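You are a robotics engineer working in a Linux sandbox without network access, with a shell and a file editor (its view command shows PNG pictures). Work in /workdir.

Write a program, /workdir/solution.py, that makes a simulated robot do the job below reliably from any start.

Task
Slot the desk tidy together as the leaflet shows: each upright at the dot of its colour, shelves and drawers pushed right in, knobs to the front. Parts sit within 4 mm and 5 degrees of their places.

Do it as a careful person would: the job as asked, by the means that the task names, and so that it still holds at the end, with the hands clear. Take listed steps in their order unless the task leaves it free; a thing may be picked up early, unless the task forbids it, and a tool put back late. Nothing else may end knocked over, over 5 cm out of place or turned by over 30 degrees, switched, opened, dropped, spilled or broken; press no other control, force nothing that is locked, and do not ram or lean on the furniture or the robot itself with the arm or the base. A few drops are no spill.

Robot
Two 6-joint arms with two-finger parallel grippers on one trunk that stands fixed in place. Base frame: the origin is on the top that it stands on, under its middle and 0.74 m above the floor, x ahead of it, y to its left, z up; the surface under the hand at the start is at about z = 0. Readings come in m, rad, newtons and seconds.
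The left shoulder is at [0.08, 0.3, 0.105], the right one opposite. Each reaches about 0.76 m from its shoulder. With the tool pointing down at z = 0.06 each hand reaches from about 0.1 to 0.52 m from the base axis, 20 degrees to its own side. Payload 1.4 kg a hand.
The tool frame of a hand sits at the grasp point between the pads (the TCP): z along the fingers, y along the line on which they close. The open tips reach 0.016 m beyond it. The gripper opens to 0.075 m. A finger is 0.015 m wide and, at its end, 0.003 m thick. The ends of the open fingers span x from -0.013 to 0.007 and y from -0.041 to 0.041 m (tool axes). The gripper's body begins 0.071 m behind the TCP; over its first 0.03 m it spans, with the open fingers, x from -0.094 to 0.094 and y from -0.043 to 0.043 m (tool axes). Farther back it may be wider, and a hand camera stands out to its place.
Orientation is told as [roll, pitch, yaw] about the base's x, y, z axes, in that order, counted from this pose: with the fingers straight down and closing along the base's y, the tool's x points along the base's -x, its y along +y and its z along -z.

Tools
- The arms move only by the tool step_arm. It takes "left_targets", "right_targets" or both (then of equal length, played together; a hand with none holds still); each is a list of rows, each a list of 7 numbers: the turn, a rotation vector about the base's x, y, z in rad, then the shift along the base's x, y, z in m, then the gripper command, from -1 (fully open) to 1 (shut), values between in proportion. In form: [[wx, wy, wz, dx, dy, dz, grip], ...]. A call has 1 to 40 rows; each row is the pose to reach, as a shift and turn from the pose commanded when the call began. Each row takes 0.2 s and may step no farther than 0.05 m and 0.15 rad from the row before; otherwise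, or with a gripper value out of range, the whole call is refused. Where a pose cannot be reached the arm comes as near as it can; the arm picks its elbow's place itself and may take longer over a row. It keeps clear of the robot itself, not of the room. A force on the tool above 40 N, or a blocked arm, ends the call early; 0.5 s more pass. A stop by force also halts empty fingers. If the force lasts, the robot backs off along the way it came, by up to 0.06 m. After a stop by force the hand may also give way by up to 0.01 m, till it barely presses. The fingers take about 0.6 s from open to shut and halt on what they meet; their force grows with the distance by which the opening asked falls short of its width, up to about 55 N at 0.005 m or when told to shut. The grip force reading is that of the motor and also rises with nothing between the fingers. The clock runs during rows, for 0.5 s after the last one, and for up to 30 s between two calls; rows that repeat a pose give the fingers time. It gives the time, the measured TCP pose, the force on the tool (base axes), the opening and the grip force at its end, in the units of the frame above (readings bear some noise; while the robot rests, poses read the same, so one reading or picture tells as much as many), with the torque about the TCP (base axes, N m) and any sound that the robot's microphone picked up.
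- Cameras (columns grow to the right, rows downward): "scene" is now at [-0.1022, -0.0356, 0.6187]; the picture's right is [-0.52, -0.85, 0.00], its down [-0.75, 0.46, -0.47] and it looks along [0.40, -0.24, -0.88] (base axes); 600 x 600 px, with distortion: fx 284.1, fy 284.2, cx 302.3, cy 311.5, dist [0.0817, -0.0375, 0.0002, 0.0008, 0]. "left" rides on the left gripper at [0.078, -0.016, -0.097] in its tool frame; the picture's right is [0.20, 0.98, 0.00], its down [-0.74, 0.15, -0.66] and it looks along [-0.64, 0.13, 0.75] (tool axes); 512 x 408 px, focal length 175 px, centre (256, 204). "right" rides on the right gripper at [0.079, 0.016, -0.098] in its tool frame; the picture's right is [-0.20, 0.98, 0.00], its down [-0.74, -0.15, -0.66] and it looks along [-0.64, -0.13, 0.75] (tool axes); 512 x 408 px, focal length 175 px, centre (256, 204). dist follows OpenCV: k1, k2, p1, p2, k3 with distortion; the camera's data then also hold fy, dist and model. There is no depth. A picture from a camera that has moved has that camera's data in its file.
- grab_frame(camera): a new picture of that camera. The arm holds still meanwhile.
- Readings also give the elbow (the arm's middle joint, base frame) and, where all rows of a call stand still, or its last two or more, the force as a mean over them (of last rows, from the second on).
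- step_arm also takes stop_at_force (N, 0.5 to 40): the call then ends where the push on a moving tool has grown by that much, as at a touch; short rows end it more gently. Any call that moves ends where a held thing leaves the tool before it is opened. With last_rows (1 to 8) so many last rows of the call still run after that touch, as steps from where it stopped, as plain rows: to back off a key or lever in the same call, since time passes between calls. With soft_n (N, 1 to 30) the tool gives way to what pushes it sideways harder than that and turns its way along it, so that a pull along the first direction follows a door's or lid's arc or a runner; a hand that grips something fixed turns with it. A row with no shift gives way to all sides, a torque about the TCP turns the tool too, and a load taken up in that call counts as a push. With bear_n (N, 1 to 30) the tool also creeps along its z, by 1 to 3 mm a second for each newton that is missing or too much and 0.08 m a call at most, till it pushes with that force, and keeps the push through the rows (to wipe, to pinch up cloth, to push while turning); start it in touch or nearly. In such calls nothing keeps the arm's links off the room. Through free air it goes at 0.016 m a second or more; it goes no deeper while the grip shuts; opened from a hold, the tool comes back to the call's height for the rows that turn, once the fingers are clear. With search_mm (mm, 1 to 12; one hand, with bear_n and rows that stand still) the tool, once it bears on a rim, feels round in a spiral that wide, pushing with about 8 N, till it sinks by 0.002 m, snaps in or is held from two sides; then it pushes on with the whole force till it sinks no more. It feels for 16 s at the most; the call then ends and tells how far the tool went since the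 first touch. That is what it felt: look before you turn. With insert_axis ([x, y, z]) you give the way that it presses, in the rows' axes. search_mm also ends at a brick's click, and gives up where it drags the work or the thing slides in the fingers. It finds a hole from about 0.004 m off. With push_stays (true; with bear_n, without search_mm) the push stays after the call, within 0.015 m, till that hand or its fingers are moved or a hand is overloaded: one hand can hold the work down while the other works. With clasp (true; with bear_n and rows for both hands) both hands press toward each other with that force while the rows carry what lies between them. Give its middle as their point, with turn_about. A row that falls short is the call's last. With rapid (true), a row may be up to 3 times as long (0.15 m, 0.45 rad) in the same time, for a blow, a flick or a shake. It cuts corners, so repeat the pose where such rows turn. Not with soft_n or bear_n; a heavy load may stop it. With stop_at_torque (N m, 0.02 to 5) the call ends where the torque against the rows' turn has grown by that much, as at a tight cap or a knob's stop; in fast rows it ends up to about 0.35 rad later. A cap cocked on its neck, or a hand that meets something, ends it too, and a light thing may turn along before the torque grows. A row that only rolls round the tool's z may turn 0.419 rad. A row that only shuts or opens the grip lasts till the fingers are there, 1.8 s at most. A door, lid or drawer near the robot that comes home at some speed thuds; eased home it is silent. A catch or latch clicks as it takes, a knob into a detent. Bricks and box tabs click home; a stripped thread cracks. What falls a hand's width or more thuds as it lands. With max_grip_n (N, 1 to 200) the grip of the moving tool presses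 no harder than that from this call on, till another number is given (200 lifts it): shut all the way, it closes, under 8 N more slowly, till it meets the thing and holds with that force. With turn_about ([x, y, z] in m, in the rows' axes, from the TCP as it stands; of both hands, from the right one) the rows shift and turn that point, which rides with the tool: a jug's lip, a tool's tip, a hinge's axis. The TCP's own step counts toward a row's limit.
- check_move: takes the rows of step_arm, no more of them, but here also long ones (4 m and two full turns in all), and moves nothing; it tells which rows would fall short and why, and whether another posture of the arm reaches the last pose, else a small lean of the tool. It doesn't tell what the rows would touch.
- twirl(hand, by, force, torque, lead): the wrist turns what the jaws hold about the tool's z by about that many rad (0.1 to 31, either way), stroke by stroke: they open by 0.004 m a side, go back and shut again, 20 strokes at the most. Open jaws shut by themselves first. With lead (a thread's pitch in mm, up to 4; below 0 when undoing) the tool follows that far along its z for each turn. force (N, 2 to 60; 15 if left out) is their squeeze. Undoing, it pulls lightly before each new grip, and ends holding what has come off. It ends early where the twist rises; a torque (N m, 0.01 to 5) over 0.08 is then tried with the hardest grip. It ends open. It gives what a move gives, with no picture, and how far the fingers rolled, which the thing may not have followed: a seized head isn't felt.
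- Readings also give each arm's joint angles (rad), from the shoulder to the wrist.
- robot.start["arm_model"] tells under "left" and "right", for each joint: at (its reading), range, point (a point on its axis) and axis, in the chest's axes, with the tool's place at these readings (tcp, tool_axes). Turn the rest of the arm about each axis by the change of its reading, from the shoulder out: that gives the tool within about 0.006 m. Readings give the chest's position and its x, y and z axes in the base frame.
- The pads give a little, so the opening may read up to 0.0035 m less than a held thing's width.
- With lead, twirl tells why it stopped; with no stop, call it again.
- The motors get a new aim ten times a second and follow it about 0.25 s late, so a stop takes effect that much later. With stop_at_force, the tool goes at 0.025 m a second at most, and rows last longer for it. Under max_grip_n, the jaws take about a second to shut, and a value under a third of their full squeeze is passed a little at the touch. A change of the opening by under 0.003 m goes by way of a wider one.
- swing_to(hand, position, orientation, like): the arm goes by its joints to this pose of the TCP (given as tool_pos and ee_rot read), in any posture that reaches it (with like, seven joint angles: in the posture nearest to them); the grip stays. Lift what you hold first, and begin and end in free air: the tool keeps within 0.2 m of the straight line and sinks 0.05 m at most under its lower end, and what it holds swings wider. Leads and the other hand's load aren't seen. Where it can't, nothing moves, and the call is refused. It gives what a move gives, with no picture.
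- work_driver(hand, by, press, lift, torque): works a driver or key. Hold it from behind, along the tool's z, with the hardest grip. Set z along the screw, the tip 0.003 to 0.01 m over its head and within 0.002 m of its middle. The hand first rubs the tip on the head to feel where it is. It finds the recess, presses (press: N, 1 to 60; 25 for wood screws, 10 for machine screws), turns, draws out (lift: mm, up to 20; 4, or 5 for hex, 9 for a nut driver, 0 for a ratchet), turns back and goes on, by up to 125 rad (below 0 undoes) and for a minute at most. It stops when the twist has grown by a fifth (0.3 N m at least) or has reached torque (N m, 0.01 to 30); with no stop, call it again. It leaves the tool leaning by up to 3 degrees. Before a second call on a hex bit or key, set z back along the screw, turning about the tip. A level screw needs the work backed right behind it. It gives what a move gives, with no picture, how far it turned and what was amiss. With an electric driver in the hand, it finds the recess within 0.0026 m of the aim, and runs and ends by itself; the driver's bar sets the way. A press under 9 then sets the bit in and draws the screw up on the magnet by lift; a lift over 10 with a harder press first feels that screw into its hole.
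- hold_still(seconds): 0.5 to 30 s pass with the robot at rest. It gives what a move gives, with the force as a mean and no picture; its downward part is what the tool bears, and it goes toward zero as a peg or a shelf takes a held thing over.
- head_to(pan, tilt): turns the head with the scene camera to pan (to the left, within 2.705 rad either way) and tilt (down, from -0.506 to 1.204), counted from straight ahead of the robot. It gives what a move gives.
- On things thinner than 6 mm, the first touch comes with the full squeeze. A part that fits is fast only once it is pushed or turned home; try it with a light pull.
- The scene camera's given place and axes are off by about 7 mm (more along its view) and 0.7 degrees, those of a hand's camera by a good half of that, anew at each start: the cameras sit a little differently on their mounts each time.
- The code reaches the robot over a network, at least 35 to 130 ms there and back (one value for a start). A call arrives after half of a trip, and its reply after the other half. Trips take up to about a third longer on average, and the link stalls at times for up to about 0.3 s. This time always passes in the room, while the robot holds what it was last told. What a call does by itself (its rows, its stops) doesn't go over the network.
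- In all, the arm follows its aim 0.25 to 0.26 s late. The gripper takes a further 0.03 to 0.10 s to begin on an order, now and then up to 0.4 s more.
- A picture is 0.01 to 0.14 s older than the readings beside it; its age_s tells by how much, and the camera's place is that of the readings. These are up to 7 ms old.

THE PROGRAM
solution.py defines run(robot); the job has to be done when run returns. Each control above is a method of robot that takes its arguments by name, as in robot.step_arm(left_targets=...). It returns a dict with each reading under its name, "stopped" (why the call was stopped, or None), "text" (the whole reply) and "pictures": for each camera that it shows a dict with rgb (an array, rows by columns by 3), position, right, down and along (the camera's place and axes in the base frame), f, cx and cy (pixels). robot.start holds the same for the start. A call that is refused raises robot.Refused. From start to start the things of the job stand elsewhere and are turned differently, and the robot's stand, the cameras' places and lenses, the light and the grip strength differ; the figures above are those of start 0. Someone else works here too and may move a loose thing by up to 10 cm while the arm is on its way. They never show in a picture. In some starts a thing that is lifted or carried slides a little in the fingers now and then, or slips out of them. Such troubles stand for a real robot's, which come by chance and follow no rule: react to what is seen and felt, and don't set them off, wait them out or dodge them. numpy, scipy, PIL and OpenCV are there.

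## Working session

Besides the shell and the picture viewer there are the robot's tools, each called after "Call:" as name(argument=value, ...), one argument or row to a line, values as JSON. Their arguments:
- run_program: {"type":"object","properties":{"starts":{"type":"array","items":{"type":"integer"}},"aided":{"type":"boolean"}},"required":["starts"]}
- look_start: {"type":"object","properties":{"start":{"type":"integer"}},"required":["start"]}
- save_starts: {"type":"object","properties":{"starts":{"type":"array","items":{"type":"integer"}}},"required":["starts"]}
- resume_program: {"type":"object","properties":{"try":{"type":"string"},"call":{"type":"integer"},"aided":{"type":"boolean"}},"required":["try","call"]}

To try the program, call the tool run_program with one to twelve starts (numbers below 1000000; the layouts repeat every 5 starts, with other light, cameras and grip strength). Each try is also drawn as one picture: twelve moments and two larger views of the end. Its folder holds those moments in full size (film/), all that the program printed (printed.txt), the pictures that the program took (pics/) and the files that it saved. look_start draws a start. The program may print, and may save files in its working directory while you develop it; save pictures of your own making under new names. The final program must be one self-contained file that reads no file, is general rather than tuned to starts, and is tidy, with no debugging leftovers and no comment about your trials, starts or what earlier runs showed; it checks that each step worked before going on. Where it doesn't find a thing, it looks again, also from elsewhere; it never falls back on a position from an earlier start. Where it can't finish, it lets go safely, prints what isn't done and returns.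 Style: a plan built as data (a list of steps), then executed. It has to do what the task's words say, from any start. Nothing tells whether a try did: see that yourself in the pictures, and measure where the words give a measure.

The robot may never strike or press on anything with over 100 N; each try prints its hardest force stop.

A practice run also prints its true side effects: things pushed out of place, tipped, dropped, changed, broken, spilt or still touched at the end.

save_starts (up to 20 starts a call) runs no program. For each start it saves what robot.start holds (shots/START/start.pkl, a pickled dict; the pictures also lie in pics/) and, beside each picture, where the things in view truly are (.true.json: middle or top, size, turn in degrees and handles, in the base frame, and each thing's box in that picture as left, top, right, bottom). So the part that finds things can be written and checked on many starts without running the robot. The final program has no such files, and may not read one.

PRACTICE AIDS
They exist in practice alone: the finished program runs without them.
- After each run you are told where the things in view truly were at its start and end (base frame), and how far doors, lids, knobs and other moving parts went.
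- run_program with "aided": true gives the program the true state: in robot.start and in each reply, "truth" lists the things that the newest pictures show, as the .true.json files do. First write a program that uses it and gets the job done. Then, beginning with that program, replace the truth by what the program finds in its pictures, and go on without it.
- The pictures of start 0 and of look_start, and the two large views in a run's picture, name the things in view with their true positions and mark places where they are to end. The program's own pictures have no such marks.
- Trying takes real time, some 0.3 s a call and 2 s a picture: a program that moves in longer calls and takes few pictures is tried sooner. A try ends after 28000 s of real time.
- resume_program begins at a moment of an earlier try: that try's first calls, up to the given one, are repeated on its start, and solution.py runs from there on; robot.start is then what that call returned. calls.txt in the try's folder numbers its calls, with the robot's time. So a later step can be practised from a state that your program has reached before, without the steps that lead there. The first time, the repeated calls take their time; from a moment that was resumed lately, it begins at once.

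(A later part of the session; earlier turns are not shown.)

```bash
cd /workdir; cat dev/p1.py dev/stub.py dev/lib.py dev/build.sh dev/m13.py dev/m14.py dev/m16.py dev/mont.py; ls runs; cat runs/013_start3/printed.txt | head -220
```

```text
exec(open('/workdir/dev/lib.py').read())
b=Bench(FakeRobot); T=b.things
sym=lambda rows:[grip_pose((x*(1 if f==0 else -1),0,z),f,l) for f in (0,180) for x,z,l in rows]
GR={'board':sym([(-45,108,l) for l in (0,12,25,38)]),
 'upright':[grip_pose((0,y,z),90,l) for y,z,l in ((-8,124,0),(-8,122,12),(-12,118,25),(-15,115,37),(-20,110,50),(-25,105,62))]+[grip_pose((0,8,126),-90,l) for l in (0,15,30)],
 'rail':sym([(-60,30,l) for l in (0,15,30,45,55)]),
 'panel':sym(((-22,68,0),(-10,60,15),(0,56,25),(0,56,35))),
 'shelf':[grip_pose((0,-36,z),90,l) for z,l in ((6,5),(6,15),(6,25))],
 'drawer':[grip_pose((0,-34,z),90,l) for z,l in ((22,5),(22,15),(22,25))]}
S=lambda x=0,y=0,z=0: shift(x*MM,y*MM,z*MM)
steps=[('back board','board',[S(y=45.3),S(y=45.3,z=22)])]
steps+=[(c+' upright','upright',[S(x),S(x,z=22)]) for c,x in SLOT_X.items()]
steps+=[('panda rail','rail',[S(0,25,120),S(0,25,156)]),('lemon panel','panel',[S(0,-39.3,45),S(0,-39.3,132)])]
for n,x,z in ((1,-66.5,57.8),(2,66.5,57.8),(3,66.5,102.3)): steps+=[(f'shelf {n}','shelf',[S(x,-103,z),S(x,-60,z)])]
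for n,x,z in (('pink',-66.5,20),('mint',66.5,20),('purple',66.5,63.5)): steps+=[(f'{n} drawer','drawer',[S(x,-103,z),S(x,-60,z)])]
X=np.arange(.22,.46,.01); Y=np.arange(-.45,.3,.01); W=np.arange(-130,-20,7.5)
xs,ys,ws=np.meshgrid(X,Y,W,indexing='ij')
B=np.zeros(xs.shape+(4,4)); B[...,:3,:3]=about(2,ws*DEG); B[...,0,3]=xs; B[...,1,3]=ys; B[...,3,3]=1
def room(a,P):
    q=a.link.joints(P); lw=leeway(q); pl=a.link.unfold(np.nan_to_num(q))[1]
    pts=np.concatenate([pl[...,2:,:],(pl[...,1:2,:]+pl[...,2:3,:])/2,(P@a.mount)[...,None,:3,3]],axis=-2)
    d=np.hypot(pts[...,0]+0.22*np.maximum(pts[...,2]-.05,0),pts[...,1])-np.array([.085,.085,.085,.067])
    return np.minimum(lw,d.min(-1)*4)
foot=np.array([(x,y,10) for x in np.linspace(-111,111,9) for y in np.linspace(-58,58,5)]+[(x,y,10) for x in (-92,-66,-41,41,66,92) for y in (-80,-105,-130,-155)])*MM
for n in range(5):
    set_layout(b,n); per=[]
    P=np.einsum('...ij,kj->...ki',B[...,:3,:3],foot)+B[...,None,:3,3]
    gap=np.min([t.shape.hull.distance(apply(inverse(t.pose),P)).min(-1) for t in b.known() if t.carrier is None and t.name!='base'],axis=0)
    for name,kind,poses in steps:
        best=np.full(xs.shape,-1.)
        for h in HANDS:
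            a=b.arms[h]
            for G in GR[kind]:
                pk=min(room(a,T[name].pose@S(z=dz)@G) for dz in (0,22))
                if pk<0.03: continue
                best=np.maximum(best,np.minimum(pk+0.1,np.min([room(a,B@(p@G)) for p in poses],axis=0)))
        per.append(best)
    per=np.array(per); m=np.where(gap>0.015,per.min(0),-1)
    print('layout',n,LAYOUTS['base'][n],'per-step best',per.reshape(len(per),-1).max(1).round(2))
    for k in range(1,len(W),1):
        mm=m[:,:,k]; i,j=np.unravel_index(mm.argmax(),mm.shape)
        if mm.max()>0: print('  yaw',W[k],'best',mm.max().round(2),xs[i,j,k].round(2),ys[i,j,k].round(2),'n>0.1',(mm>0.1).sum(),per[:,i,j,k].round(2))
"""kinematic stand-in with ray-cast pictures: python3 stub.py START"""
import sys,pickle,time
g={}
exec(compile(open('/workdir/solution.py').read(),'/workdir/solution.py','exec'),g); globals().update(g)
BAND=np.array([8,15,15,14,14,14])*1e-3
class Robot:
    class Refused(Exception): pass
    def __init__(s,n):
        s.start=pickle.load(open(f'/workdir/shots/{n}/start.pkl','rb')); s.r=dict(s.start); s.t=0
        s.pose={h:frame(Rotation.from_euler('xyz',s.r[h+'_ee_rot']).as_matrix()@TOOL_DOWN,s.r[h+'_tool_pos']) for h in HANDS}
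        s.q={h:Linkage(h).joints(s.pose[h]) for h in HANDS}
        s.mount={h:inverse(s.pose[h])@View(s.start['pictures'][h]).read for h in HANDS}
    def step_arm(s,**k):
        for h in HANDS:
            if h+'_targets' not in k: continue
            rows=np.array(k[h+'_targets']); assert len(rows)<=40 and np.isfinite(rows).all()
            P=s.pose[h]; prev=P
            for r in rows:
                Q=frame(turn(r[:3])@P[:3,:3],P[:3,3]+r[3:6]); d=pose_twist(inverse(prev)@Q); prev=Q
                assert norm(d[:3])<=.05 and norm(d[3:])<=.15,d
                c=Linkage(h).joints(Q); s.q[h]=np.clip(s.q[h],c-BAND,c+BAND)
            s.pose[h]=Q; Q=Linkage(h).pose(s.q[h]); s.t+=.2*len(rows)+.5
            s.r.update({h+'_tool_pos':Q[:3,3].tolist(),h+'_ee_rot':Rotation.from_matrix(Q[:3,:3]@TOOL_DOWN).as_euler('xyz').tolist(),h+'_opening':max((1-r[6])/2*.075,0.007),'t':s.t})
        return dict(s.r)
    def grab_frame(s,camera):
        p=dict(s.start['pictures'][camera])
        if camera!='scene':
            C=Linkage(camera).pose(s.q[camera])@s.mount[camera]; p.update(position=C[:3,3],right=C[:3,0],down=C[:3,1],along=C[:3,2])
        return {'pictures':{camera:p}}
    def __getattr__(s,k): return lambda **kw: dict(s.r)
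class FakeFit(Fit):
    def __init__(s,view,bodies,twists,others=(),reach=10):
        s.amounts=np.zeros(twists.shape[1]); s.motion=np.eye(4); s.quality=.9; s.count=300; s.doubt=twists@twists.T*1e-2
g['Fit']=FakeFit
t=time.time(); r=Robot(sys.argv[1]); g['run'](r); print('cpu',time.time()-t,'sim',r.t)
import glob,pickle,sys,time
for f in sorted(glob.glob('/workdir/src/[a-y]_*.py')): exec(compile(open(f).read(),f,'exec'))
np.set_printoptions(precision=3,suppress=True,linewidth=170)
def load(run): return pickle.load(open(glob.glob(f'/workdir/runs/{run}*/log.pkl')[0],'rb'))
def draw(view,bodies,others=(),s=3,box=None,rot=True,pad=15,gain=1.0):
    o=Outline(view,bodies,others,2)
    im=np.clip(view.rgb[...,::-1]*gain,0,255).astype(np.uint8)
    if box is None:
        box=[0,0,*view.size] if not o.count else [*np.maximum(o.pixels.min(0)-pad,0).astype(int),*np.minimum(o.pixels.max(0)+pad,view.size).astype(int)]
    c=cv2.resize(im[box[1]:box[3],box[0]:box[2]],None,fx=s,fy=s,interpolation=cv2.INTER_CUBIC)
    if o.count:
        m,_=o.support(np.zeros(o.count),0.8)
        for p,k in zip(o.pixels,m):
            q=((p-box[:2]+0.5)*s-0.5)*8
            cv2.circle(c,(int(q[0]),int(q[1])),8,(0,255,0) if k>0.4 else (0,0,255),-1,cv2.LINE_AA,3)
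    return c[::-1,::-1].copy() if rot else c
def show(ims,cols=2,out='/workdir/v/a.png',maxw=1600):
    h=max(i.shape[0] for i in ims); w=max(i.shape[1] for i in ims)
    ims=[cv2.copyMakeBorder(i,0,h-i.shape[0],0,w-i.shape[1],0) for i in ims]
    while len(ims)%cols: ims.append(np.zeros_like(ims[0]))
    im=np.vstack([np.hstack(ims[i:i+cols]) for i in range(0,len(ims),cols)])
    k=min(1,maxw/im.shape[1],maxw/im.shape[0])
    if k<1: im=cv2.resize(im,None,fx=k,fy=k,interpolation=cv2.INTER_AREA)
    cv2.imwrite(out,im)
def tw(T): t=pose_twist(T); return np.round(np.r_[t[:3]/MM,t[3:]/DEG],2)
exec(open('/workdir/dev/prelude.py').read())
class FakeRobot: start=pickle.load(open('/workdir/shots/3/start.pkl','rb'))
_b=None
def shapes():
    global _b
    if _b is None: _b={k:t.shape for k,t in Bench(FakeRobot).things.items()}
    return _b
def entry(e):
    v=View.__new__(View); v.rgb=e['rgb'].astype(np.float32)
    for k in ('focal','centre','dist','read','pose'): setattr(v,k,e[k].copy())
    v.size=np.array(v.rgb.shape[1::-1]); v.blind=np.unpackbits(e['blind']).reshape(v.rgb.shape[:2]).astype(bool)
    S=shapes()
    return v,[(S[n],p) for n,p in e['bodies'] if n],[(S[n],p) for n,p in e['others'] if n]
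import json
def picture(path):
    p=json.load(open(path[:-4]+'.json')); p['rgb']=cv2.imread(path)[...,::-1].copy(); return p
def bench(n):
    b=Bench(FakeRobot); set_layout(b,n); return b
#!/bin/bash
cd /workdir; cat src/[a-y]_*.py dev/prelude.py "$@" > solution.py
exec(open('/workdir/dev/lib.py').read())
from collections import defaultdict
S=defaultdict(list); names=list(PAINTS)
def stats(v,bodies,others,tag):
    tint=np.log(v.rgb+8); wood=(tint[...,0]>tint[...,1]+.15)&(tint[...,1]>tint[...,2]+.15)&~v.blind
    med=np.median(tint[wood],axis=0); tint=tint-med+np.log(np.array(PAINTS['table'])+8)
    px=np.stack(np.meshgrid(np.arange(0,v.size[0]),np.arange(0,v.size[1])),-1).reshape(-1,2)
    rays=v.rays(px)@v.pose[:3,:3].T
    _,n,paint,own=cast(bodies+others,v.pose[:3,3],rays)
    paint=np.where(own<len(bodies),paint,-1).reshape(v.size[::-1]); up=n[:,2].reshape(paint.shape)>.5
    for k in range(len(names)):
        for u in (0,1):
            m=cv2.erode(((paint==k)&(up==u)&~v.blind).astype(np.uint8),np.ones((3,3) if names[k] not in('red','green','blue','yellow') else (2,2),np.uint8))>0
            if m.sum()>3: S[names[k],u,tag].append(tint[m][::max(1,m.sum()//300)])
    S['table',1,tag].append(tint[wood][::wood.sum()//300])
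    return np.exp(med)-8
for n in (0,2,3,4,6,7,8,9,11,12,13,14,16,17,18,19):
    class R: start=pickle.load(open(f'/workdir/shots/{n}/start.pkl','rb'))
    b=Bench(R); set_layout(b,n%5); v=View(R.start['pictures']['scene'])
    hid=np.zeros(v.blind.shape,np.uint8)
    for a in b.arms.values():
        for h,p in a.hulls(): cv2.fillConvexPoly(hid,cv2.convexHull(v.pixels(apply(inverse(v.pose)@p,h.corners)).round().astype(np.int32)),1)
    v.blind=cv2.dilate(hid,np.ones((9,9),np.uint8))>0
    bodies=[t.body for t in b.known() if t.name!='leaflet']
    f=Fit(v,bodies,freedom(v.pose,(7,7,10),.7),reach=10); v.pose=inverse(f.motion)@v.pose
    print(n,round(f.quality,2),stats(v,bodies,[],'scene').round(),tw(inverse(v.read)@v.pose))
for run in ('012','013_start2','013_start3'):
    for e in [e for e in load(run) if e['tag']=='sight' and e['quality']>.4][::3]:
        v,b,o=entry(e); m=stats(v,[(s,e['motion']@p) for s,p in b],o,'hand'); print(m.round(),end=' ')
print()
for k in sorted(S):
    t=np.concatenate(S[k]); l=t.mean(1); a=t[:,0]-t[:,1]; c=t[:,2]-t[:,1]
    print(k,len(t),'rgb',(np.exp(np.median(t,0))-8).round(),'l',np.percentile(l,[5,50,95]),'r-g',np.percentile(a,[10,50,90]),'b-g',np.percentile(c,[10,50,90]))
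exec(open('/workdir/dev/lib.py').read())
rng=np.random.default_rng(0)
for run in ('012','013_start2','013_start3'):
    for e in [e for e in load(run) if e['tag']=='sight'][::2]:
        v,b,o=entry(e); p=b[0][1]; t=time.time()
        f=Fit(v,b,freedom(p,(4,4,2),(.7,.7,1.5)),o,14); dt=time.time()-t
        w=[Fit(v,[(s,shift(.04*np.cos(a),.04*np.sin(a))@q) for s,q in b],freedom(p,(4,4,2),(.7,.7,1.5)),o,14).quality for a in (0.3,2,4)]
        print(e['bodies'][0][0],round(e['quality'],2),round(f.quality,2),np.round(w,2),tw(inverse(e['motion']@p)@f.motion@p),np.round(resemblance(v,[(s,f.motion@q) for s,q in b],v.blind),2),round(dt,2))
exec(open('/workdir/dev/lib.py').read())
rng=np.random.default_rng(1)
E=[e for run in ('013_start2','013_start3') for e in load(run) if e['tag']=='sight']
for e in E:
    if e['quality']>.5: continue
    v,b,o=entry(e); p=b[0][1]
    for sh,tu,r in (((4,4,2),(.7,.7,1.5),14),((10,10,2),(.7,.7,3),24),((20,20,2),(.7,.7,5),40)):
        f=Fit(v,b,freedom(p,sh,tu),o,r); print(e['bodies'][0][0],round(e['quality'],2),r,round(f.quality,2),tw(inverse(p)@f.motion@p))
# capture range
for e in [e for e in E if e['quality']>.45][::3]:
    v,b,o=entry(e); b=[(s,e['motion']@q) for s,q in b]; p=b[0][1]; res=[]
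    for d,sh,tu,r in ((6,(4,4,2),(.7,.7,1.5),14),(14,(10,10,2),(.7,.7,3),24),(25,(20,20,2),(.7,.7,5),40)):
        ok=0; t=time.time()
        for k in range(6):
            a=k*1.05+.3; M=p@at(d*np.cos(a),d*np.sin(a),rng.normal())@spin(*rng.normal(size=3)*np.array(tu)*DEG*.8)@inverse(p)
            f=Fit(v,[(s,M@q) for s,q in b],freedom(p,sh,tu),o,r); ok+=norm((inverse(p)@f.motion@M@p)[:3,3])<.0015
        res.append((int(ok),round((time.time()-t)/6,2)))
    print(e['bodies'][0][0],round(e['quality'],2),res)
import sys,cv2,numpy as np
def mont(files,out,cols=3,scale=1.0,rot=True,crop=None):
    ims=[]
    for f in files:
        im=cv2.imread(f) if isinstance(f,str) else f
        if crop: im=im[crop[1]:crop[3],crop[0]:crop[2]]
        if rot: im=im[::-1,::-1]
        im=cv2.resize(im,None,fx=scale,fy=scale,interpolation=cv2.INTER_CUBIC)
        if isinstance(f,str): cv2.putText(im,f.split('/')[-1][:-4],(4,14),0,0.45,(0,255,255),1)
        ims.append(im)
    h=max(i.shape[0] for i in ims); w=max(i.shape[1] for i in ims)
    ims=[cv2.copyMakeBorder(i,0,h-i.shape[0],0,w-i.shape[1],0) for i in ims]
    while len(ims)%cols: ims.append(np.zeros_like(ims[0]))
    cv2.imwrite(out,np.vstack([np.hstack(ims[i:i+cols]) for i in range(0,len(ims),cols)]))
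if __name__=='__main__':
    import glob
    run=glob.glob('/workdir/runs/'+sys.argv[1]+'*')[0]; cols=int(sys.argv[2]); sc=float(sys.argv[3])
    fs=[glob.glob(f'{run}/pics/{n}*.png')[0] for n in sys.argv[4:]]
    mont(fs,'/workdir/v/a.png',cols,sc)
003_start2
004_start4
005_start4
006_start4
007_start3
008_start3
009_start3
010_start3
011_start3
012_start3
013_start2
013_start3
layout 3 [{'name': 'desk tidy base', 'centre': [0.247, 0.114, 0.01], 'size': [0.222, 0.116, 0.02], 'yaw': -91.0, 'tilt': 0, 'foot_top_z': [0.0, 0.02]}, {'name': 'red-dot upright', 'centre': [0.227, -0.102, 0.0
left True [-4.2  -0.9  -6.68  0.04  0.09  0.26]
right True [-2.35 -1.87 -2.37 -0.   -0.29 -0.3 ]
travel right 2 [-1.5  -0.35  1.9   0.7   1.57  0.  ]
leeway 0.46989320992694106
travel left 3 [0.69 0.12 1.96 1.07 1.57 0.67]
sight base 0.96 694 [ 2.91 -1.31  0.9  -0.43 -0.99  0.25] [-0.06 -0.28  0.9  -0.45  0.72  0.11]
  offsets [ 0.04  0.06  0.06  0.13  0.97 -0.01] seen [247.01 114.69   0.03  -0.08  -0.03 -90.8 ]
  settle [ 0.86 10.4  -2.18 -2.4  -4.89 -2.44] [-1.  1.  1. -1. -1.  1.] [-0.17  1.08 -1.99] [-0.01 -0.44 -0.19]
  settle [ 3.48 -2.57 -0.38  4.02  3.89  6.09] [-1.  1. -1. -1. -1. -1.] [-0.77 -0.01  0.72] [0.21 0.09 0.15]
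sight base 0.96 668 [-0.72  0.91 -0.29 -0.09 -0.07  0.11] [ 0.16  0.13  0.15 -0.11  0.39  0.05]
  offsets [0.17 0.02 0.06 0.15 1.03 0.02] seen [247.59 115.15  -0.15  -0.06   0.01 -90.8 ]
  settle [-2.04  0.43 -1.59 -0.73 -0.05 -1.47] [-1.  1. -1.  1.  1.  1.] [ 0.89 -0.03  0.2 ] [-0.07  0.08  0.03]
sight base 0.96 626 [ 0.35 -0.04 -0.53 -0.01  0.12 -0.01] [-0.01 -0.05 -0.41  0.16  0.04 -0.12]
  offsets [ 0.13 -0.03  0.07  0.16  0.99 -0.  ] seen [247.57 114.84  -0.33   0.05   0.06 -90.8 ]
grasp err [ 0.79 -0.    1.06  0.14  0.08 -0.15] opening 0.0634 [-0.6 -1.4  5.7]
lifted [-0.7  0.5 -5.5] [ 0.57  2.89  8.91 -1.16  0.6   0.12] None
down [0.6 3.8 5.4] [305.96  56.29   3.16   0.48   1.74 -90.43]
sight base 0.96 666 [-6.43 -4.39  1.99 -0.12 -0.04 -0.41] [-0.88  0.63  1.19  0.01 -0.57  1.16]
  offsets [ 0.24  0.37 -0.29  0.11  1.03  0.15] seen [306.6   54.86   0.99  -0.08   0.04 -90.35]
leeway 0.08260527144843466
travel left 3 [-0.16  0.41  1.16  1.45  1.44 -1.74]
sight long holder 0.8 458 [-5.03  1.53 -1.22 -0.19  0.77  0.01] [ 0.07  0.43 -1.51  2.13  1.17 -0.05]
  offsets [ 0.28  0.26 -0.24  0.12  0.79  0.63] seen [422.07 389.88  -0.93   0.25   0.5  -89.59]
  settle [ 1.64 -1.17  2.5  -2.63  2.56  5.18] [-1.  1. -1.  1.  1. -1.] [ 0.19  0.07 -0.14] [ 0.04 -0.15  0.19]
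sight long holder 0.84 430 [-0.85 -0.67 -0.81 -0.25  0.8   0.08] [-0.01  0.02 -1.52  2.56  0.94 -0.46]
  offsets [ 0.16  0.21 -0.24  0.13  0.53  0.7 ] seen [421.39 389.99  -0.63   0.29   0.56 -89.34]
  settle [-0.6  -1.14  3.6  -1.75  1.13  4.58] [ 1. -1.  1. -1.  1.  1.] [-0.43  0.65 -0.39] [-0.05 -0.06  0.3 ]
< truncated lines 241-247 >
...-0.34 -89.8 ]
sight base 0.95 359 [ 0.23  0.72  1.1   0.16 -0.59  0.02] [ 0.14  0.01  0.46 -1.6   0.49  0.55]
  offsets [ 0.1   0.25 -0.18  0.3   0.62  0.47] seen [307.    54.24   0.73  -0.23  -0.4  -89.82]
== case back board s 0 0 0
  settle [-1.09 -7.13 -1.49 -4.54 -6.8  -2.01] [-1. -1.  1. -1. -1.  1.] [ 1.81 -0.58  2.55] [ 0.3   0.79 -0.13]
  settle [ 0.36 -7.37  0.55  3.86 -2.49 -0.68] [-1. -1. -1. -1. -1. -1.] [-0.02  1.21  2.53] [ 0.02  0.22 -0.08]
  settle [ 0.72 -2.98  3.19 -0.07  1.47  1.3 ] [-1. -1. -1.  1. -1. -1.] [-0.42  0.62  0.37] [ 0.04 -0.07  0.03]
    hover [ 0.55 -0.58 17.69  0.04  0.07 -0.04] F [-0.5   0.12 -2.2 ]  62.5
t: 74.9

    search [ 2.17 -0.53 -1.11 -0.05  1.9   0.28] F [-0.29  0.48  2.7 ] stopped in row 3 (left hand): it sank and bears again, or is held from two sides; the commanded pose is now the measured one 74.9
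    still [ 2.07 -0.53 -1.01 -0.05  1.9   0.28] F [-0.3   1.4   0.31]  76.1
    out [ 0.15  0.94 14.98  0.4   1.61  0.2 ] F [-4.    2.03 -2.68]  78.4
sight base 0.96 300 [-3.57  0.65  0.36 -0.13 -0.16  0.03] [ 0.13  0.41  0.72 -0.28  0.43  0.77]
  offsets [ 0.2   0.29 -0.23  0.29  0.69  0.52] seen [307.57  57.47   0.26  -0.15  -0.02 -89.85]
== case back board s 2 2 0
  settle [ -6.05  -9.79  11.16 -10.44   1.77  -3.32] [-1. -1.  1. -1. -1. -1.] [-1.93 -1.74  1.01] [0.5  0.27 0.1 ]
  settle [ 0.43 -8.08  7.43 -8.14  7.94  9.05] [-1. -1.  1. -1.  1. -1.] [-0.58 -0.54  1.24] [ 0.67 -0.01  0.44]
  settle [ 0.46 -3.06 -0.28 -2.16  6.59 -0.21] [-1. -1.  1. -1.  1.  1.] [-0.17 -1.03  1.28] [ 0.48 -0.07 -0.07]
    hover [ 0.14  1.53 16.76  0.49  0.07  0.01] F [ 2.29 -2.81  2.  ]  83.0
t: 100.8

    search [ 3.87 -0.96 12.97 -4.57  2.56  1.71] F [-0.02 -4.12  8.49]  100.8
    still [ 3.86 -0.97 12.96 -4.45  2.68  1.58] F [ 0.48 -3.32  9.39]  102.0
    out [-3.45  6.97 14.78 -2.37  1.52  1.6 ] F [-2.89  1.61 -1.6 ]  104.0
sight base 0.95 328 [ 0.15  0.24 -0.27 -0.25 -0.3   0.02] [ 0.05 -0.01  0.73 -0.66  1.13  0.21]
  offsets [ 0.25  0.27 -0.23  0.31  0.82  0.53] seen [308.01  57.62  -0.18  -0.28  -0.03 -89.86]
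== case back board s -2 -2 0.7
  settle [ 13.35   6.61 -12.96  -9.63   3.45  20.65] [ 1.  1. -1. -1.  1.  1.] [ 7.04 -0.19 -0.22] [0.7  0.46 0.33]
  settle [  8.83   6.94 -12.71  -9.24   3.27  -5.71] [ 1.  1. -1. -1.  1.  1.] [ 5.66 -2.31 -0.21] [ 0.68  0.44 -0.92]
  settle [-2.14  0.97 -5.87  1.54 -0.64 -7.97] [ 1.  1. -1. -1.  1. -1.] [ 0.25 -1.49  1.06] [ 0.13  0.16 -0.36]
    hover [-3.79 -1.65 16.91  0.18 -0.16  1.03] F [-2.4   4.29  3.91]  108.8
t: 126.4

    search [-0.86 -0.54 12.93  0.84  0.51 -0.15] F [-4.21  4.18  8.1 ]  126.4
    still [-0.57 -0.65 12.93  0.73  0.51 -0.13] F [-3.51  3.98  7.8 ]  127.6
    out [ 1.23 -2.48  6.24  2.19 -0.64 -0.05] F [-4.38  3.72 -2.7 ]  129.8
sight base 0.94 354 [ 1.29  0.86  0.35  0.15 -0.28 -0.11] [ 0.15 -0.03 -0.06 -0.81  0.18 -0.01]
  offsets [ 0.25  0.29 -0.21  0.36  0.86  0.55] seen [308.57  56.78   0.22  -0.07  -0.22 -89.95]
== case back board o 0 0 0
  settle [ -8.96 -28.36 -38.16  51.17 -32.46  -5.08] [-1. -1. -1.  1. -1. -1.] [ 2.08  5.79 19.51] [-0.49  2.    0.08]
  settle [  3.03 -27.2   -7.16  24.07 -10.88  14.16] [-1. -1. -1.  1. -1. -1.] [ 1.27  6.93 11.49] [0.01 0.84 0.54]
  settle [ -2.19 -23.09  -6.94   8.96  -0.66   3.16] [ 1. -1. -1.  1. -1.  1.] [ 0.54  1.13 10.18] [0.89 0.82 0.09]
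    hover [-3.07 -2.8  10.82  4.88  1.2   0.74] F [ 0.99  0.12 -5.8 ]  135.6
    touch [-1.56 -2.57 15.41  4.42  2.17  0.9 ] F [ 0.29 -1.19 -2.3 ]  137.7
    slide [18.25 -0.81 14.86  1.7   2.55  0.38] F [-2.41  1.32 -6.29]  140.1
    level [14.82  4.94 12.59  1.04  0.15  0.95] F [ 0.59  0.31 -3.7 ]  142.1
    wiggle [10.21  3.17 10.26 -1.24  0.45  0.61] F [ 4.6  -2.41  1.58]  145.3
    home [ 8.35  2.1   7.15 -0.96  0.56  0.85] F [3.   1.19 1.6 ]  147.3
    out [ 1.54 -1.5  26.47  0.45  1.76  1.04] F [-0.8   0.61 -2.2 ]  149.4
sight base 0.95 287 [-4.14  9.96  0.64  0.01 -0.21  0.93] [ 2.14  0.58  1.03 -0.05  0.61  0.69]
  offsets [ 0.48  0.24 -0.1   0.34  0.91  0.57] seen [317.43  60.35   0.47  -0.1   -0.12 -89.22]
== case back board o 2 2 0
  settle [ -0.43  45.26   1.25  -7.29  24.17 -14.3 ] [-1.  1. -1.  1. -1. -1.] [ -4.33  -6.65 -16.02] [-0.78 -2.48 -0.37]
  settle [ 0.92 -5.86 -0.52 -2.4   8.45 -3.19] [-1.  1.  1. -1.  1. -1.] [-0.05 -1.12  2.38] [ 0.68 -0.06 -0.32]
  settle [ 1.23 -3.41 -2.03 -0.92 -1.1   7.01] [-1. -1.  1. -1.  1. -1.] [1.17 0.39 1.53] [0.22 0.27 0.27]
    hover [-0.08  0.37 19.22  4.18  1.74  0.69] F [-2.79  1.14 -2.  ]  154.4
    touch [ 3.82 -9.78 16.4   3.73  3.11  0.44] F [-1.09  0.91  0.4 ]  156.4
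    slide [27.87  2.31 15.84  0.45  1.96  0.22] F [-1.69  0.73 -2.3 ]  158.8
    level [21.26 10.54 10.28  0.8  -1.48  0.27] F [-0.6   0.01 -0.3 ]  160.8
    wiggle [15.27  7.62 -3.18 -0.82 -1.63 -0.14] F [ 4.27 -1.96  1.59]  164.0
    home [14.15  5.76 -4.6  -0.7  -1.35  0.07] F [3.5  0.04 6.6 ]  166.0
    out [17.03  2.86 16.66 -0.93 -0.83  0.4 ] F [-3.16  3.25 -3.59]  168.0
sight base 0.96 361 [ 0.08 -0.28  1.17 -0.14 -0.12 -0.07] [-0.07  0.01  1.04 -0.09 -0.11 -0.03]
  offsets [ 0.5   0.27 -0.08  0.27  0.98  0.57] seen [317.48  60.28   0.86  -0.13  -0.   -89.3 ]
== case back board o -2 -2 0
  settle [-0.99  4.65 21.23 -3.75 -5.26 -4.18] [-1.  1. -1.  1. -1. -1.] [-2.93  2.21 -6.6 ] [-1.13 -0.59  0.04]
  settle [-1.15 -9.48 21.84 -7.35  0.8   2.44] [-1.  1.  1. -1. -1. -1.] [-2.61  1.84 -1.45] [-0.17 -0.21  0.26]
  settle [  1.74  -7.9  -12.45   0.5    4.8    2.18] [-1. -1.  1. -1. -1.  1.] [ 2.41 -1.4   5.61] [ 1.01  0.51 -0.17]
    hover [-7.58 -2.74 15.22  5.03  1.49  1.  ] F [ 2.68 -1.63  0.5 ]  173.2
    touch [-5.4  -7.99 14.16  4.46  2.17  0.78] F [ 1.59 -0.73  3.7 ]  175.2
    slide [ 6.86 -1.07 13.63  3.18  2.05  1.12] F [-3.21 -0.86  0.59]  177.7
    level [ 9.95  5.43 12.32  1.72 -0.37  0.7 ] F [-0.79  1.4   4.1 ]  179.7
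    wiggle [ 9.85  5.   12.01 -2.16 -0.4   0.23] F [ 3.38 -1.15  7.2 ]  182.9
    home [ 8.85  3.82 10.79 -1.87 -0.34  0.25] F [ 0.29  0.88 11.9 ]  184.9
    out [ 6.63  5.92 26.88 -1.65 -0.35  0.45] F [-1.77  2.43 -3.2 ]  187.1
sight base 0.96 365 [ 0.05  0.67 -0.39 -0.14 -0.17 -0.22] [ 0.09  0.15  0.34 -0.42  0.77  0.06]
  offsets [ 0.53  0.25 -0.08  0.29  1.06  0.59] seen [318.22  60.44  -0.27  -0.16  -0.02 -89.52]
== case back board o 2 -2 1
  settle [ -0.95  16.26 -16.96   8.31  -6.87  -2.17] [-1.  1. -1.  1. -1. -1.] [ 1.43 -1.09 -2.14] [-0.57  0.02  0.  ]
  settle [-0.53  3.14 -1.88  0.25  1.04 -2.41] [-1.  1. -1.  1. -1. -1.] [-0.16 -0.7  -0.66] [-0.02 -0.1  -0.09]
    hover [-0.57 -5.25 21.68  3.98  2.13  2.1 ] F [-4.48  2.14 -3.6 ]  190.7
    touch [-1.39 -6.24 16.44  4.55  2.01  1.83] F [-1.22 -1.2   3.2 ]  192.7
    slide [ 7.26 -1.33 15.45  3.72  1.83  2.09] F [-6.19  0.85 -0.71]  195.1
    level [12.78  6.28 12.94  2.22 -0.6   1.93] F [-1.1  1.5  5.2]  197.1
    wiggle [12.7   5.16 13.15 -1.26 -0.62  1.51] F [ 2.78 -0.84  8.7 ]  200.3
    home [11.3   3.99 12.04 -1.15 -0.5   1.5 ] F [ 1.98  0.35 15.6 ]  202.3
    out [10.64  2.74 30.2  -0.75 -0.1   1.56] F [-3.67  3.24 -3.4 ]  204.5
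sight base 0.96 358 [-0.27  0.78  0.12 -0.05 -0.12 -0.32] [ 0.09  0.25  0.3  -0.28  0.28  0.03]
  offsets [ 0.55  0.25 -0.07  0.29  1.1   0.62] seen [318.99  60.79   0.09  -0.08  -0.04 -89.83]
== case back board o -2 2 -1
  settle [ 2.95  0.93 -2.75  4.55 -0.53 -0.95] [-1.  1. -1.  1. -1. -1.] [0.7  1.13 0.17] [-0.17 -0.08 -0.19]
  settle [-2.15 -1.71  3.92 -3.2   6.13 -0.08] [ 1.  1. -1.  1. -1. -1.] [-1.54 -1.11  0.02] [ 0.28 -0.23  0.11]
  settle [ 3.25 -1.57  4.14 -3.55 -0.62  3.84] [-1. -1.  1. -1.  1. -1.] [ 0.96  0.98 -0.68] [-0.01  0.05  0.03]
    hover [-3.01  0.19 21.39  4.    1.92 -0.03] F [-0.3 -0.8 -0.2]  209.3
    touch [-1.12 -6.84 12.89  4.12  2.42 -0.4 ] F [0.6 0.2 2.2]  211.3
    slide [ 6.39  0.21 11.22  3.53  1.89 -0.63] F [-3.8   1.11 -0.7 ]  213.7
    level [ 5.13  2.8   7.14  2.71 -0.17 -0.86] F [ 0.9 -0.9 -0.1]  215.8
    wiggle [ 4.91  2.3  -0.91 -0.22 -0.63 -1.12] F [ 2.79 -2.41  3.1 ]  219.0
    home [ 3.42  1.04 -1.92  0.13 -0.46 -1.05] F [0.8  1.19 6.5 ]  221.0
    out [ 3.67  0.79 15.78  0.41 -0.58 -1.03] F [-3.29  2.61 -2.7 ]  223.0
sight base 0.96 312 [-1.77  4.11  0.55 -0.03 -0.08 -0.77] [ 0.64  0.88  0.68 -0.07  0.16 -0.04]
  offsets [ 0.62  0.24 -0.02  0.25  1.14  0.71] seen [322.82  62.34   0.41  -0.06  -0.03 -90.58]
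== case back board o 0 0 0
  settle [ 0.33  3.17 -4.31  2.16 -1.79 -3.35] [-1.  1. -1.  1. -1. -1.] [ 0.57 -0.23 -0.24] [-0.11  0.04 -0.2 ]
    hover [-2.08 -2.32 21.09  3.92  1.95  1.21] F [-3.92  2.36 -1.8 ]  225.8
    touch [-1.66 -5.57 15.74  4.37  2.17  1.01] F [ 0.81 -1.2   5.5 ]  227.8
    slide [ 5.35 -2.2  15.34  3.5   1.92  0.66] F [-5.31  1.05 -0.1 ]  230.2
    level [ 3.64  2.92  7.64  3.56 -0.5   0.19] F [-0.99 -0.61  0.9 ]  232.2
    wiggle [ 3.6   2.28 -1.18  0.64 -0.76 -0.07] F [ 3.72 -1.67  3.6 ]  235.4
    home [ 2.13  0.69 -2.39  0.92 -0.54  0.06] F [2.59 0.92 9.4 ]  237.4
travel left 5 [-1.5  -0.35  1.9   0.7   1.57  0.  ]
leeway 0.30129435721165243
travel right 4 [ 0.82 -0.32  1.85  1.23  1.78  0.48]
sight short holder 0.51 1406 [19.36  5.25  3.87  0.93  0.2  -9.7 ] [ 2.24  0.43  0.11 -0.44  0.01 -2.59]
  offsets [ 0.95  0.45  0.33  0.07 -0.46 -0.51] seen [ 239.02 -134.29    0.17   -0.05   -0.1   -81.12]
  settle [-0.61 -5.19  3.92 -2.49  3.57  9.93] [-1. -1.  1. -1.  1.  1.] [0.07 0.44 0.05] [-0.07  0.29 -0.65]
  settle [ 1.54  1.19 -0.35  2.17  2.37 -3.47] [-1. -1.  1. -1.  1.  1.] [-0.33  0.41 -0.08] [-0.17 -0.06  0.32]
sight short holder 0.48 1459 [ 0.88  0.85  0.37 -0.05  0.13 -0.41] [ 0.25 -0.04  0.44 -0.11  0.3  -0.15]
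  offsets [ 1.14  0.44  0.37  0.04 -0.41 -0.55] seen [ 239.64 -134.78    0.18    0.02    0.07  -81.31]
  settle [-5.49  1.42 -0.66  0.79 -1.89 -3.89] [-1. -1.  1. -1. -1. -1.] [ 0.37  0.94 -0.36] [-0.09 -0.13 -0.04]
sight short holder 0.4 1313 [-0.46 -1.83  0.06 -0.22  0.07  0.16] [-0.33  0.15  0.54 -0.43  0.42 -0.07]
  offsets [ 1.12  0.44  0.39 -0.03 -0.31 -0.52] seen [ 238.37 -134.73    0.06   -0.07    0.13  -81.23]
grasp err [ 1.31  1.22 -1.27 -0.04  0.17 -0.23] opening 0.0083 [0.  1.5 1.9]
lifted [-0.8 -1.5 -3.2] [ 4.67 -3.26  3.99  0.65  1.17 -0.16] None
travel right 4 [0.88 0.21 1.5  1.15 1.91 0.84]
sight base 0.88 663 [-14.29  -4.14  -0.38   0.3    0.53   1.6 ] [-0.19  0.23 -1.31  1.94  0.54  1.12]
  offsets [ 0.84 -0.11  0.73  0.3  -0.39 -0.84] seen [317.55  72.49   0.56   0.4    0.14 -88.95]
sight base 0.87 612 [-0.2   0.33  1.    0.3   0.41  0.08] [ 0.08 -0.01 -0.62  1.53  0.04 -0.49]
  offsets [ 0.8  -0.18  0.8   0.44 -0.42 -0.96] seen [317.08  71.51   0.71   0.37   0.07 -88.79]
== case blue upright s 0 0 0
  settle [  4.13 -11.67  11.61  -8.11   0.35  -2.86] [-1. -1.  1. -1. -1. -1.] [-1.14 -0.09  1.66] [0.41 0.31 0.23]
  settle [-1.73 -5.16  2.47 -0.64  1.8   1.61] [ 1. -1.  1. -1. -1. -1.] [0.79 1.   0.9 ] [ 0.02  0.2  -0.24]
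  settle [  3.6    8.89 -11.46   8.94   0.43   0.83] [-1. -1.  1. -1.  1.  1.] [-0.44 -1.47  0.09] [-0.18 -0.22  0.26]
    hover [-0.96 -0.86 18.13 -0.27  0.22 -0.16] F [ 2.17 -1.45 -0.32]  298.2
t: 317.0

    search [ 2.13 -8.31  2.29 -1.95  8.33 -0.59] F [-4.21 -1.83  6.81]  317.0
    still [ 2.13 -8.21  2.29 -1.9   8.33 -0.62] F [-4.4  -1.83  7.22]  318.2
    out [ 2.47  9.96  1.93 -1.6   5.14 -2.06] F [-2.92 -0.13 -3.09]  320.3
sight base 0.43 644 [-2.27 -7.82  1.02 -1.01  0.6  -2.32] [-2.03  1.02  3.19  0.1   2.69 -0.64]
  offsets [ 0.89 -0.03  0.69  0.37  0.01 -0.82] seen [311.18  73.5    0.56  -0.2    0.85 -91.25]
== case blue upright s 2 2 0
  settle [-10.64 -31.69  -6.91  -9.03  12.9  -26.62] [ 1. -1. -1.  1.  1.  1.] [11.52  2.35  9.55] [1.35 2.16 0.07]
  settle [ -5.16 -30.76  -6.01  -9.13  11.62 -24.69] [-1. -1. -1. -1.  1. -1.] [9.6  1.04 9.76] [1.45 2.04 0.28]
  settle [-1.6  24.39 -6.28 -9.23 30.34 10.88] [-1. -1. -1. -1.  1. -1.] [ 4.14 -0.57 -8.04] [-1.5   1.06 -0.54]
    hover [ 3.75 11.25 23.43 -1.13 -1.06  1.13] F [ 1.72 -1.06  0.1 ]  326.6
t: 344.8

    search [ 8.61  8.32 14.41 -4.52  2.3   2.1 ] F [-0.95  0.26  7.1 ]  344.8
    still [ 8.68  8.39 14.42 -4.46  2.41  2.08] F [-1.72 -0.94  8.22]  346.0
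    out [ 3.48 14.8  15.32 -2.87  1.05  1.84] F [-2.95  1.51 -2.  ]  348.0
sight base 0.84 661 [-0.2  -7.07 -0.38  0.44  0.   -0.47] [-1.46 -0.09 -1.76  1.2  -1.12 -0.05]
  offsets [ 0.59 -0.01  0.64  0.41 -0.19 -1.08] seen [304.81  72.85  -0.33   0.22  -0.22 -91.74]
== case blue upright s -2 -2 0.7
  settle [-6.17 -3.76 -7.07 -2.81 27.54 -7.68] [ 1. -1.  1. -1.  1. -1.] [7.78 2.7  0.77] [-0.53  1.7  -0.15]
  settle [ 0.48 -1.57 -8.62 -1.35 25.31 -6.31] [-1. -1. -1. -1.  1. -1.] [5.69 0.89 1.33] [-0.38  1.53  0.16]
  settle [ 0.34 -1.37 -9.79 12.81 -4.28 -6.42] [-1. -1. -1. -1.  1. -1.] [0.12 0.47 2.95] [ 0.09 -0.25  0.42]
    hover [-1.38 -3.62 15.32 -0.1   0.25  0.28] F [ 1.4  -0.06  0.4 ]  353.1
t: 360.9

    search [ 0.22 -4.26  1.54  1.28  0.34  1.05] F [-0.42  0.67  3.1 ] stopped in row 3 (right hand): it sank and bears again, or is held from two sides; the commanded pose is now the measured one 360.9
    still [ 0.32 -3.94  1.73  1.23  0.23  1.08] F [0.09 0.4  0.6 ]  362.1
    out [-2.21 -2.2  16.55  1.59 -0.12  0.96] F [-3.15  1.72 -2.79]  364.2
sight base 0.89 627 [-0.1   1.15  1.32  0.32  0.21  0.47] [ 0.34 -0.17 -0.37  0.81 -0.58 -0.06]
  offsets [ 0.57  0.02  0.66  0.47 -0.25 -1.11] seen [305.47  72.51   0.87   0.28  -0.06 -91.25]
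== case blue upright o 0 0 0
  settle [  1.09   1.16 -11.44  -0.19   9.91  -3.97] [ 1.  1. -1.  1.  1.  1.] [ 3.73 -1.15  1.72] [0.13 0.78 0.03]
  settle [-0.14 -3.04  1.58 -1.5  -2.47 -0.79] [ 1.  1. -1.  1.  1. -1.] [-0.04 -0.05  0.64] [ 0.2  -0.02 -0.03]
    hover [-3.33 -3.41 19.52  4.2   3.03  0.94] F [-2.85  1.75 -3.19]  368.0
    touch [-4.36 -1.72 14.95  4.63  2.71  1.58] F [ 0.43 -0.61  5.7 ]  370.0
    slide [ 4.45  1.2  14.44  3.49  2.81  1.31] F [-4.28 -1.    1.31]  372.4
    level [ 2.59  1.11 12.25  2.74  0.18  0.45] F [-3.11  0.73  1.11]  374.5
    wiggle [ 0.73 -0.36  0.35  0.82 -0.15 -0.13] F [ 1.84 -1.47  2.89]  377.7
    home [-0.42 -0.84 -0.96  0.61  0.08  0.31] F [2.29 1.41 9.3 ]  379.7
    out [-0.88 -1.94 16.78  0.92  0.18  0.34] F [-2.37  3.16 -2.08]  381.7
sight base 0.88 610 [-0.03 -0.05  0.73  0.13  0.04 -0.35] [-0.09  0.18 -0.01  0.07 -0.44 -0.09]
  offsets [ 0.55  0.05  0.66  0.46 -0.28 -1.15] seen [305.3   72.51   0.5    0.09  -0.05 -91.58]
== case blue upright o 2 2 0
  settle [ 0.98 -3.91  2.87 -0.53  3.3   4.71] [ 1.  1. -1.  1.  1.  1.] [0.15 0.48 0.63] [-0.02  0.2  -0.26]
    hover [-0.58 -0.79 19.33  4.1   2.79  1.23] F [-4.43  0.98 -2.7 ]  384.3
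    touch [-0.54  0.44 14.85  4.11  2.84  1.06] F [ 1.33 -0.97  6.6 ]  386.3
    slide [ 5.07  2.03 14.77  3.56  3.02  1.23] F [-5.69 -0.36  0.9 ]  388.8
    level [ 3.32  2.16 12.56  2.81  0.28  0.26] F [-3.74  1.39  1.7 ]  390.8
    wiggle [ 1.36  2.03  0.36  0.9  -0.05 -0.66] F [ 3.23 -0.91  1.9 ]  394.0
    home [ 0.33  1.35 -0.83  0.89  0.17 -0.14] F [1.66 1.43 9.3 ]  396.0
```

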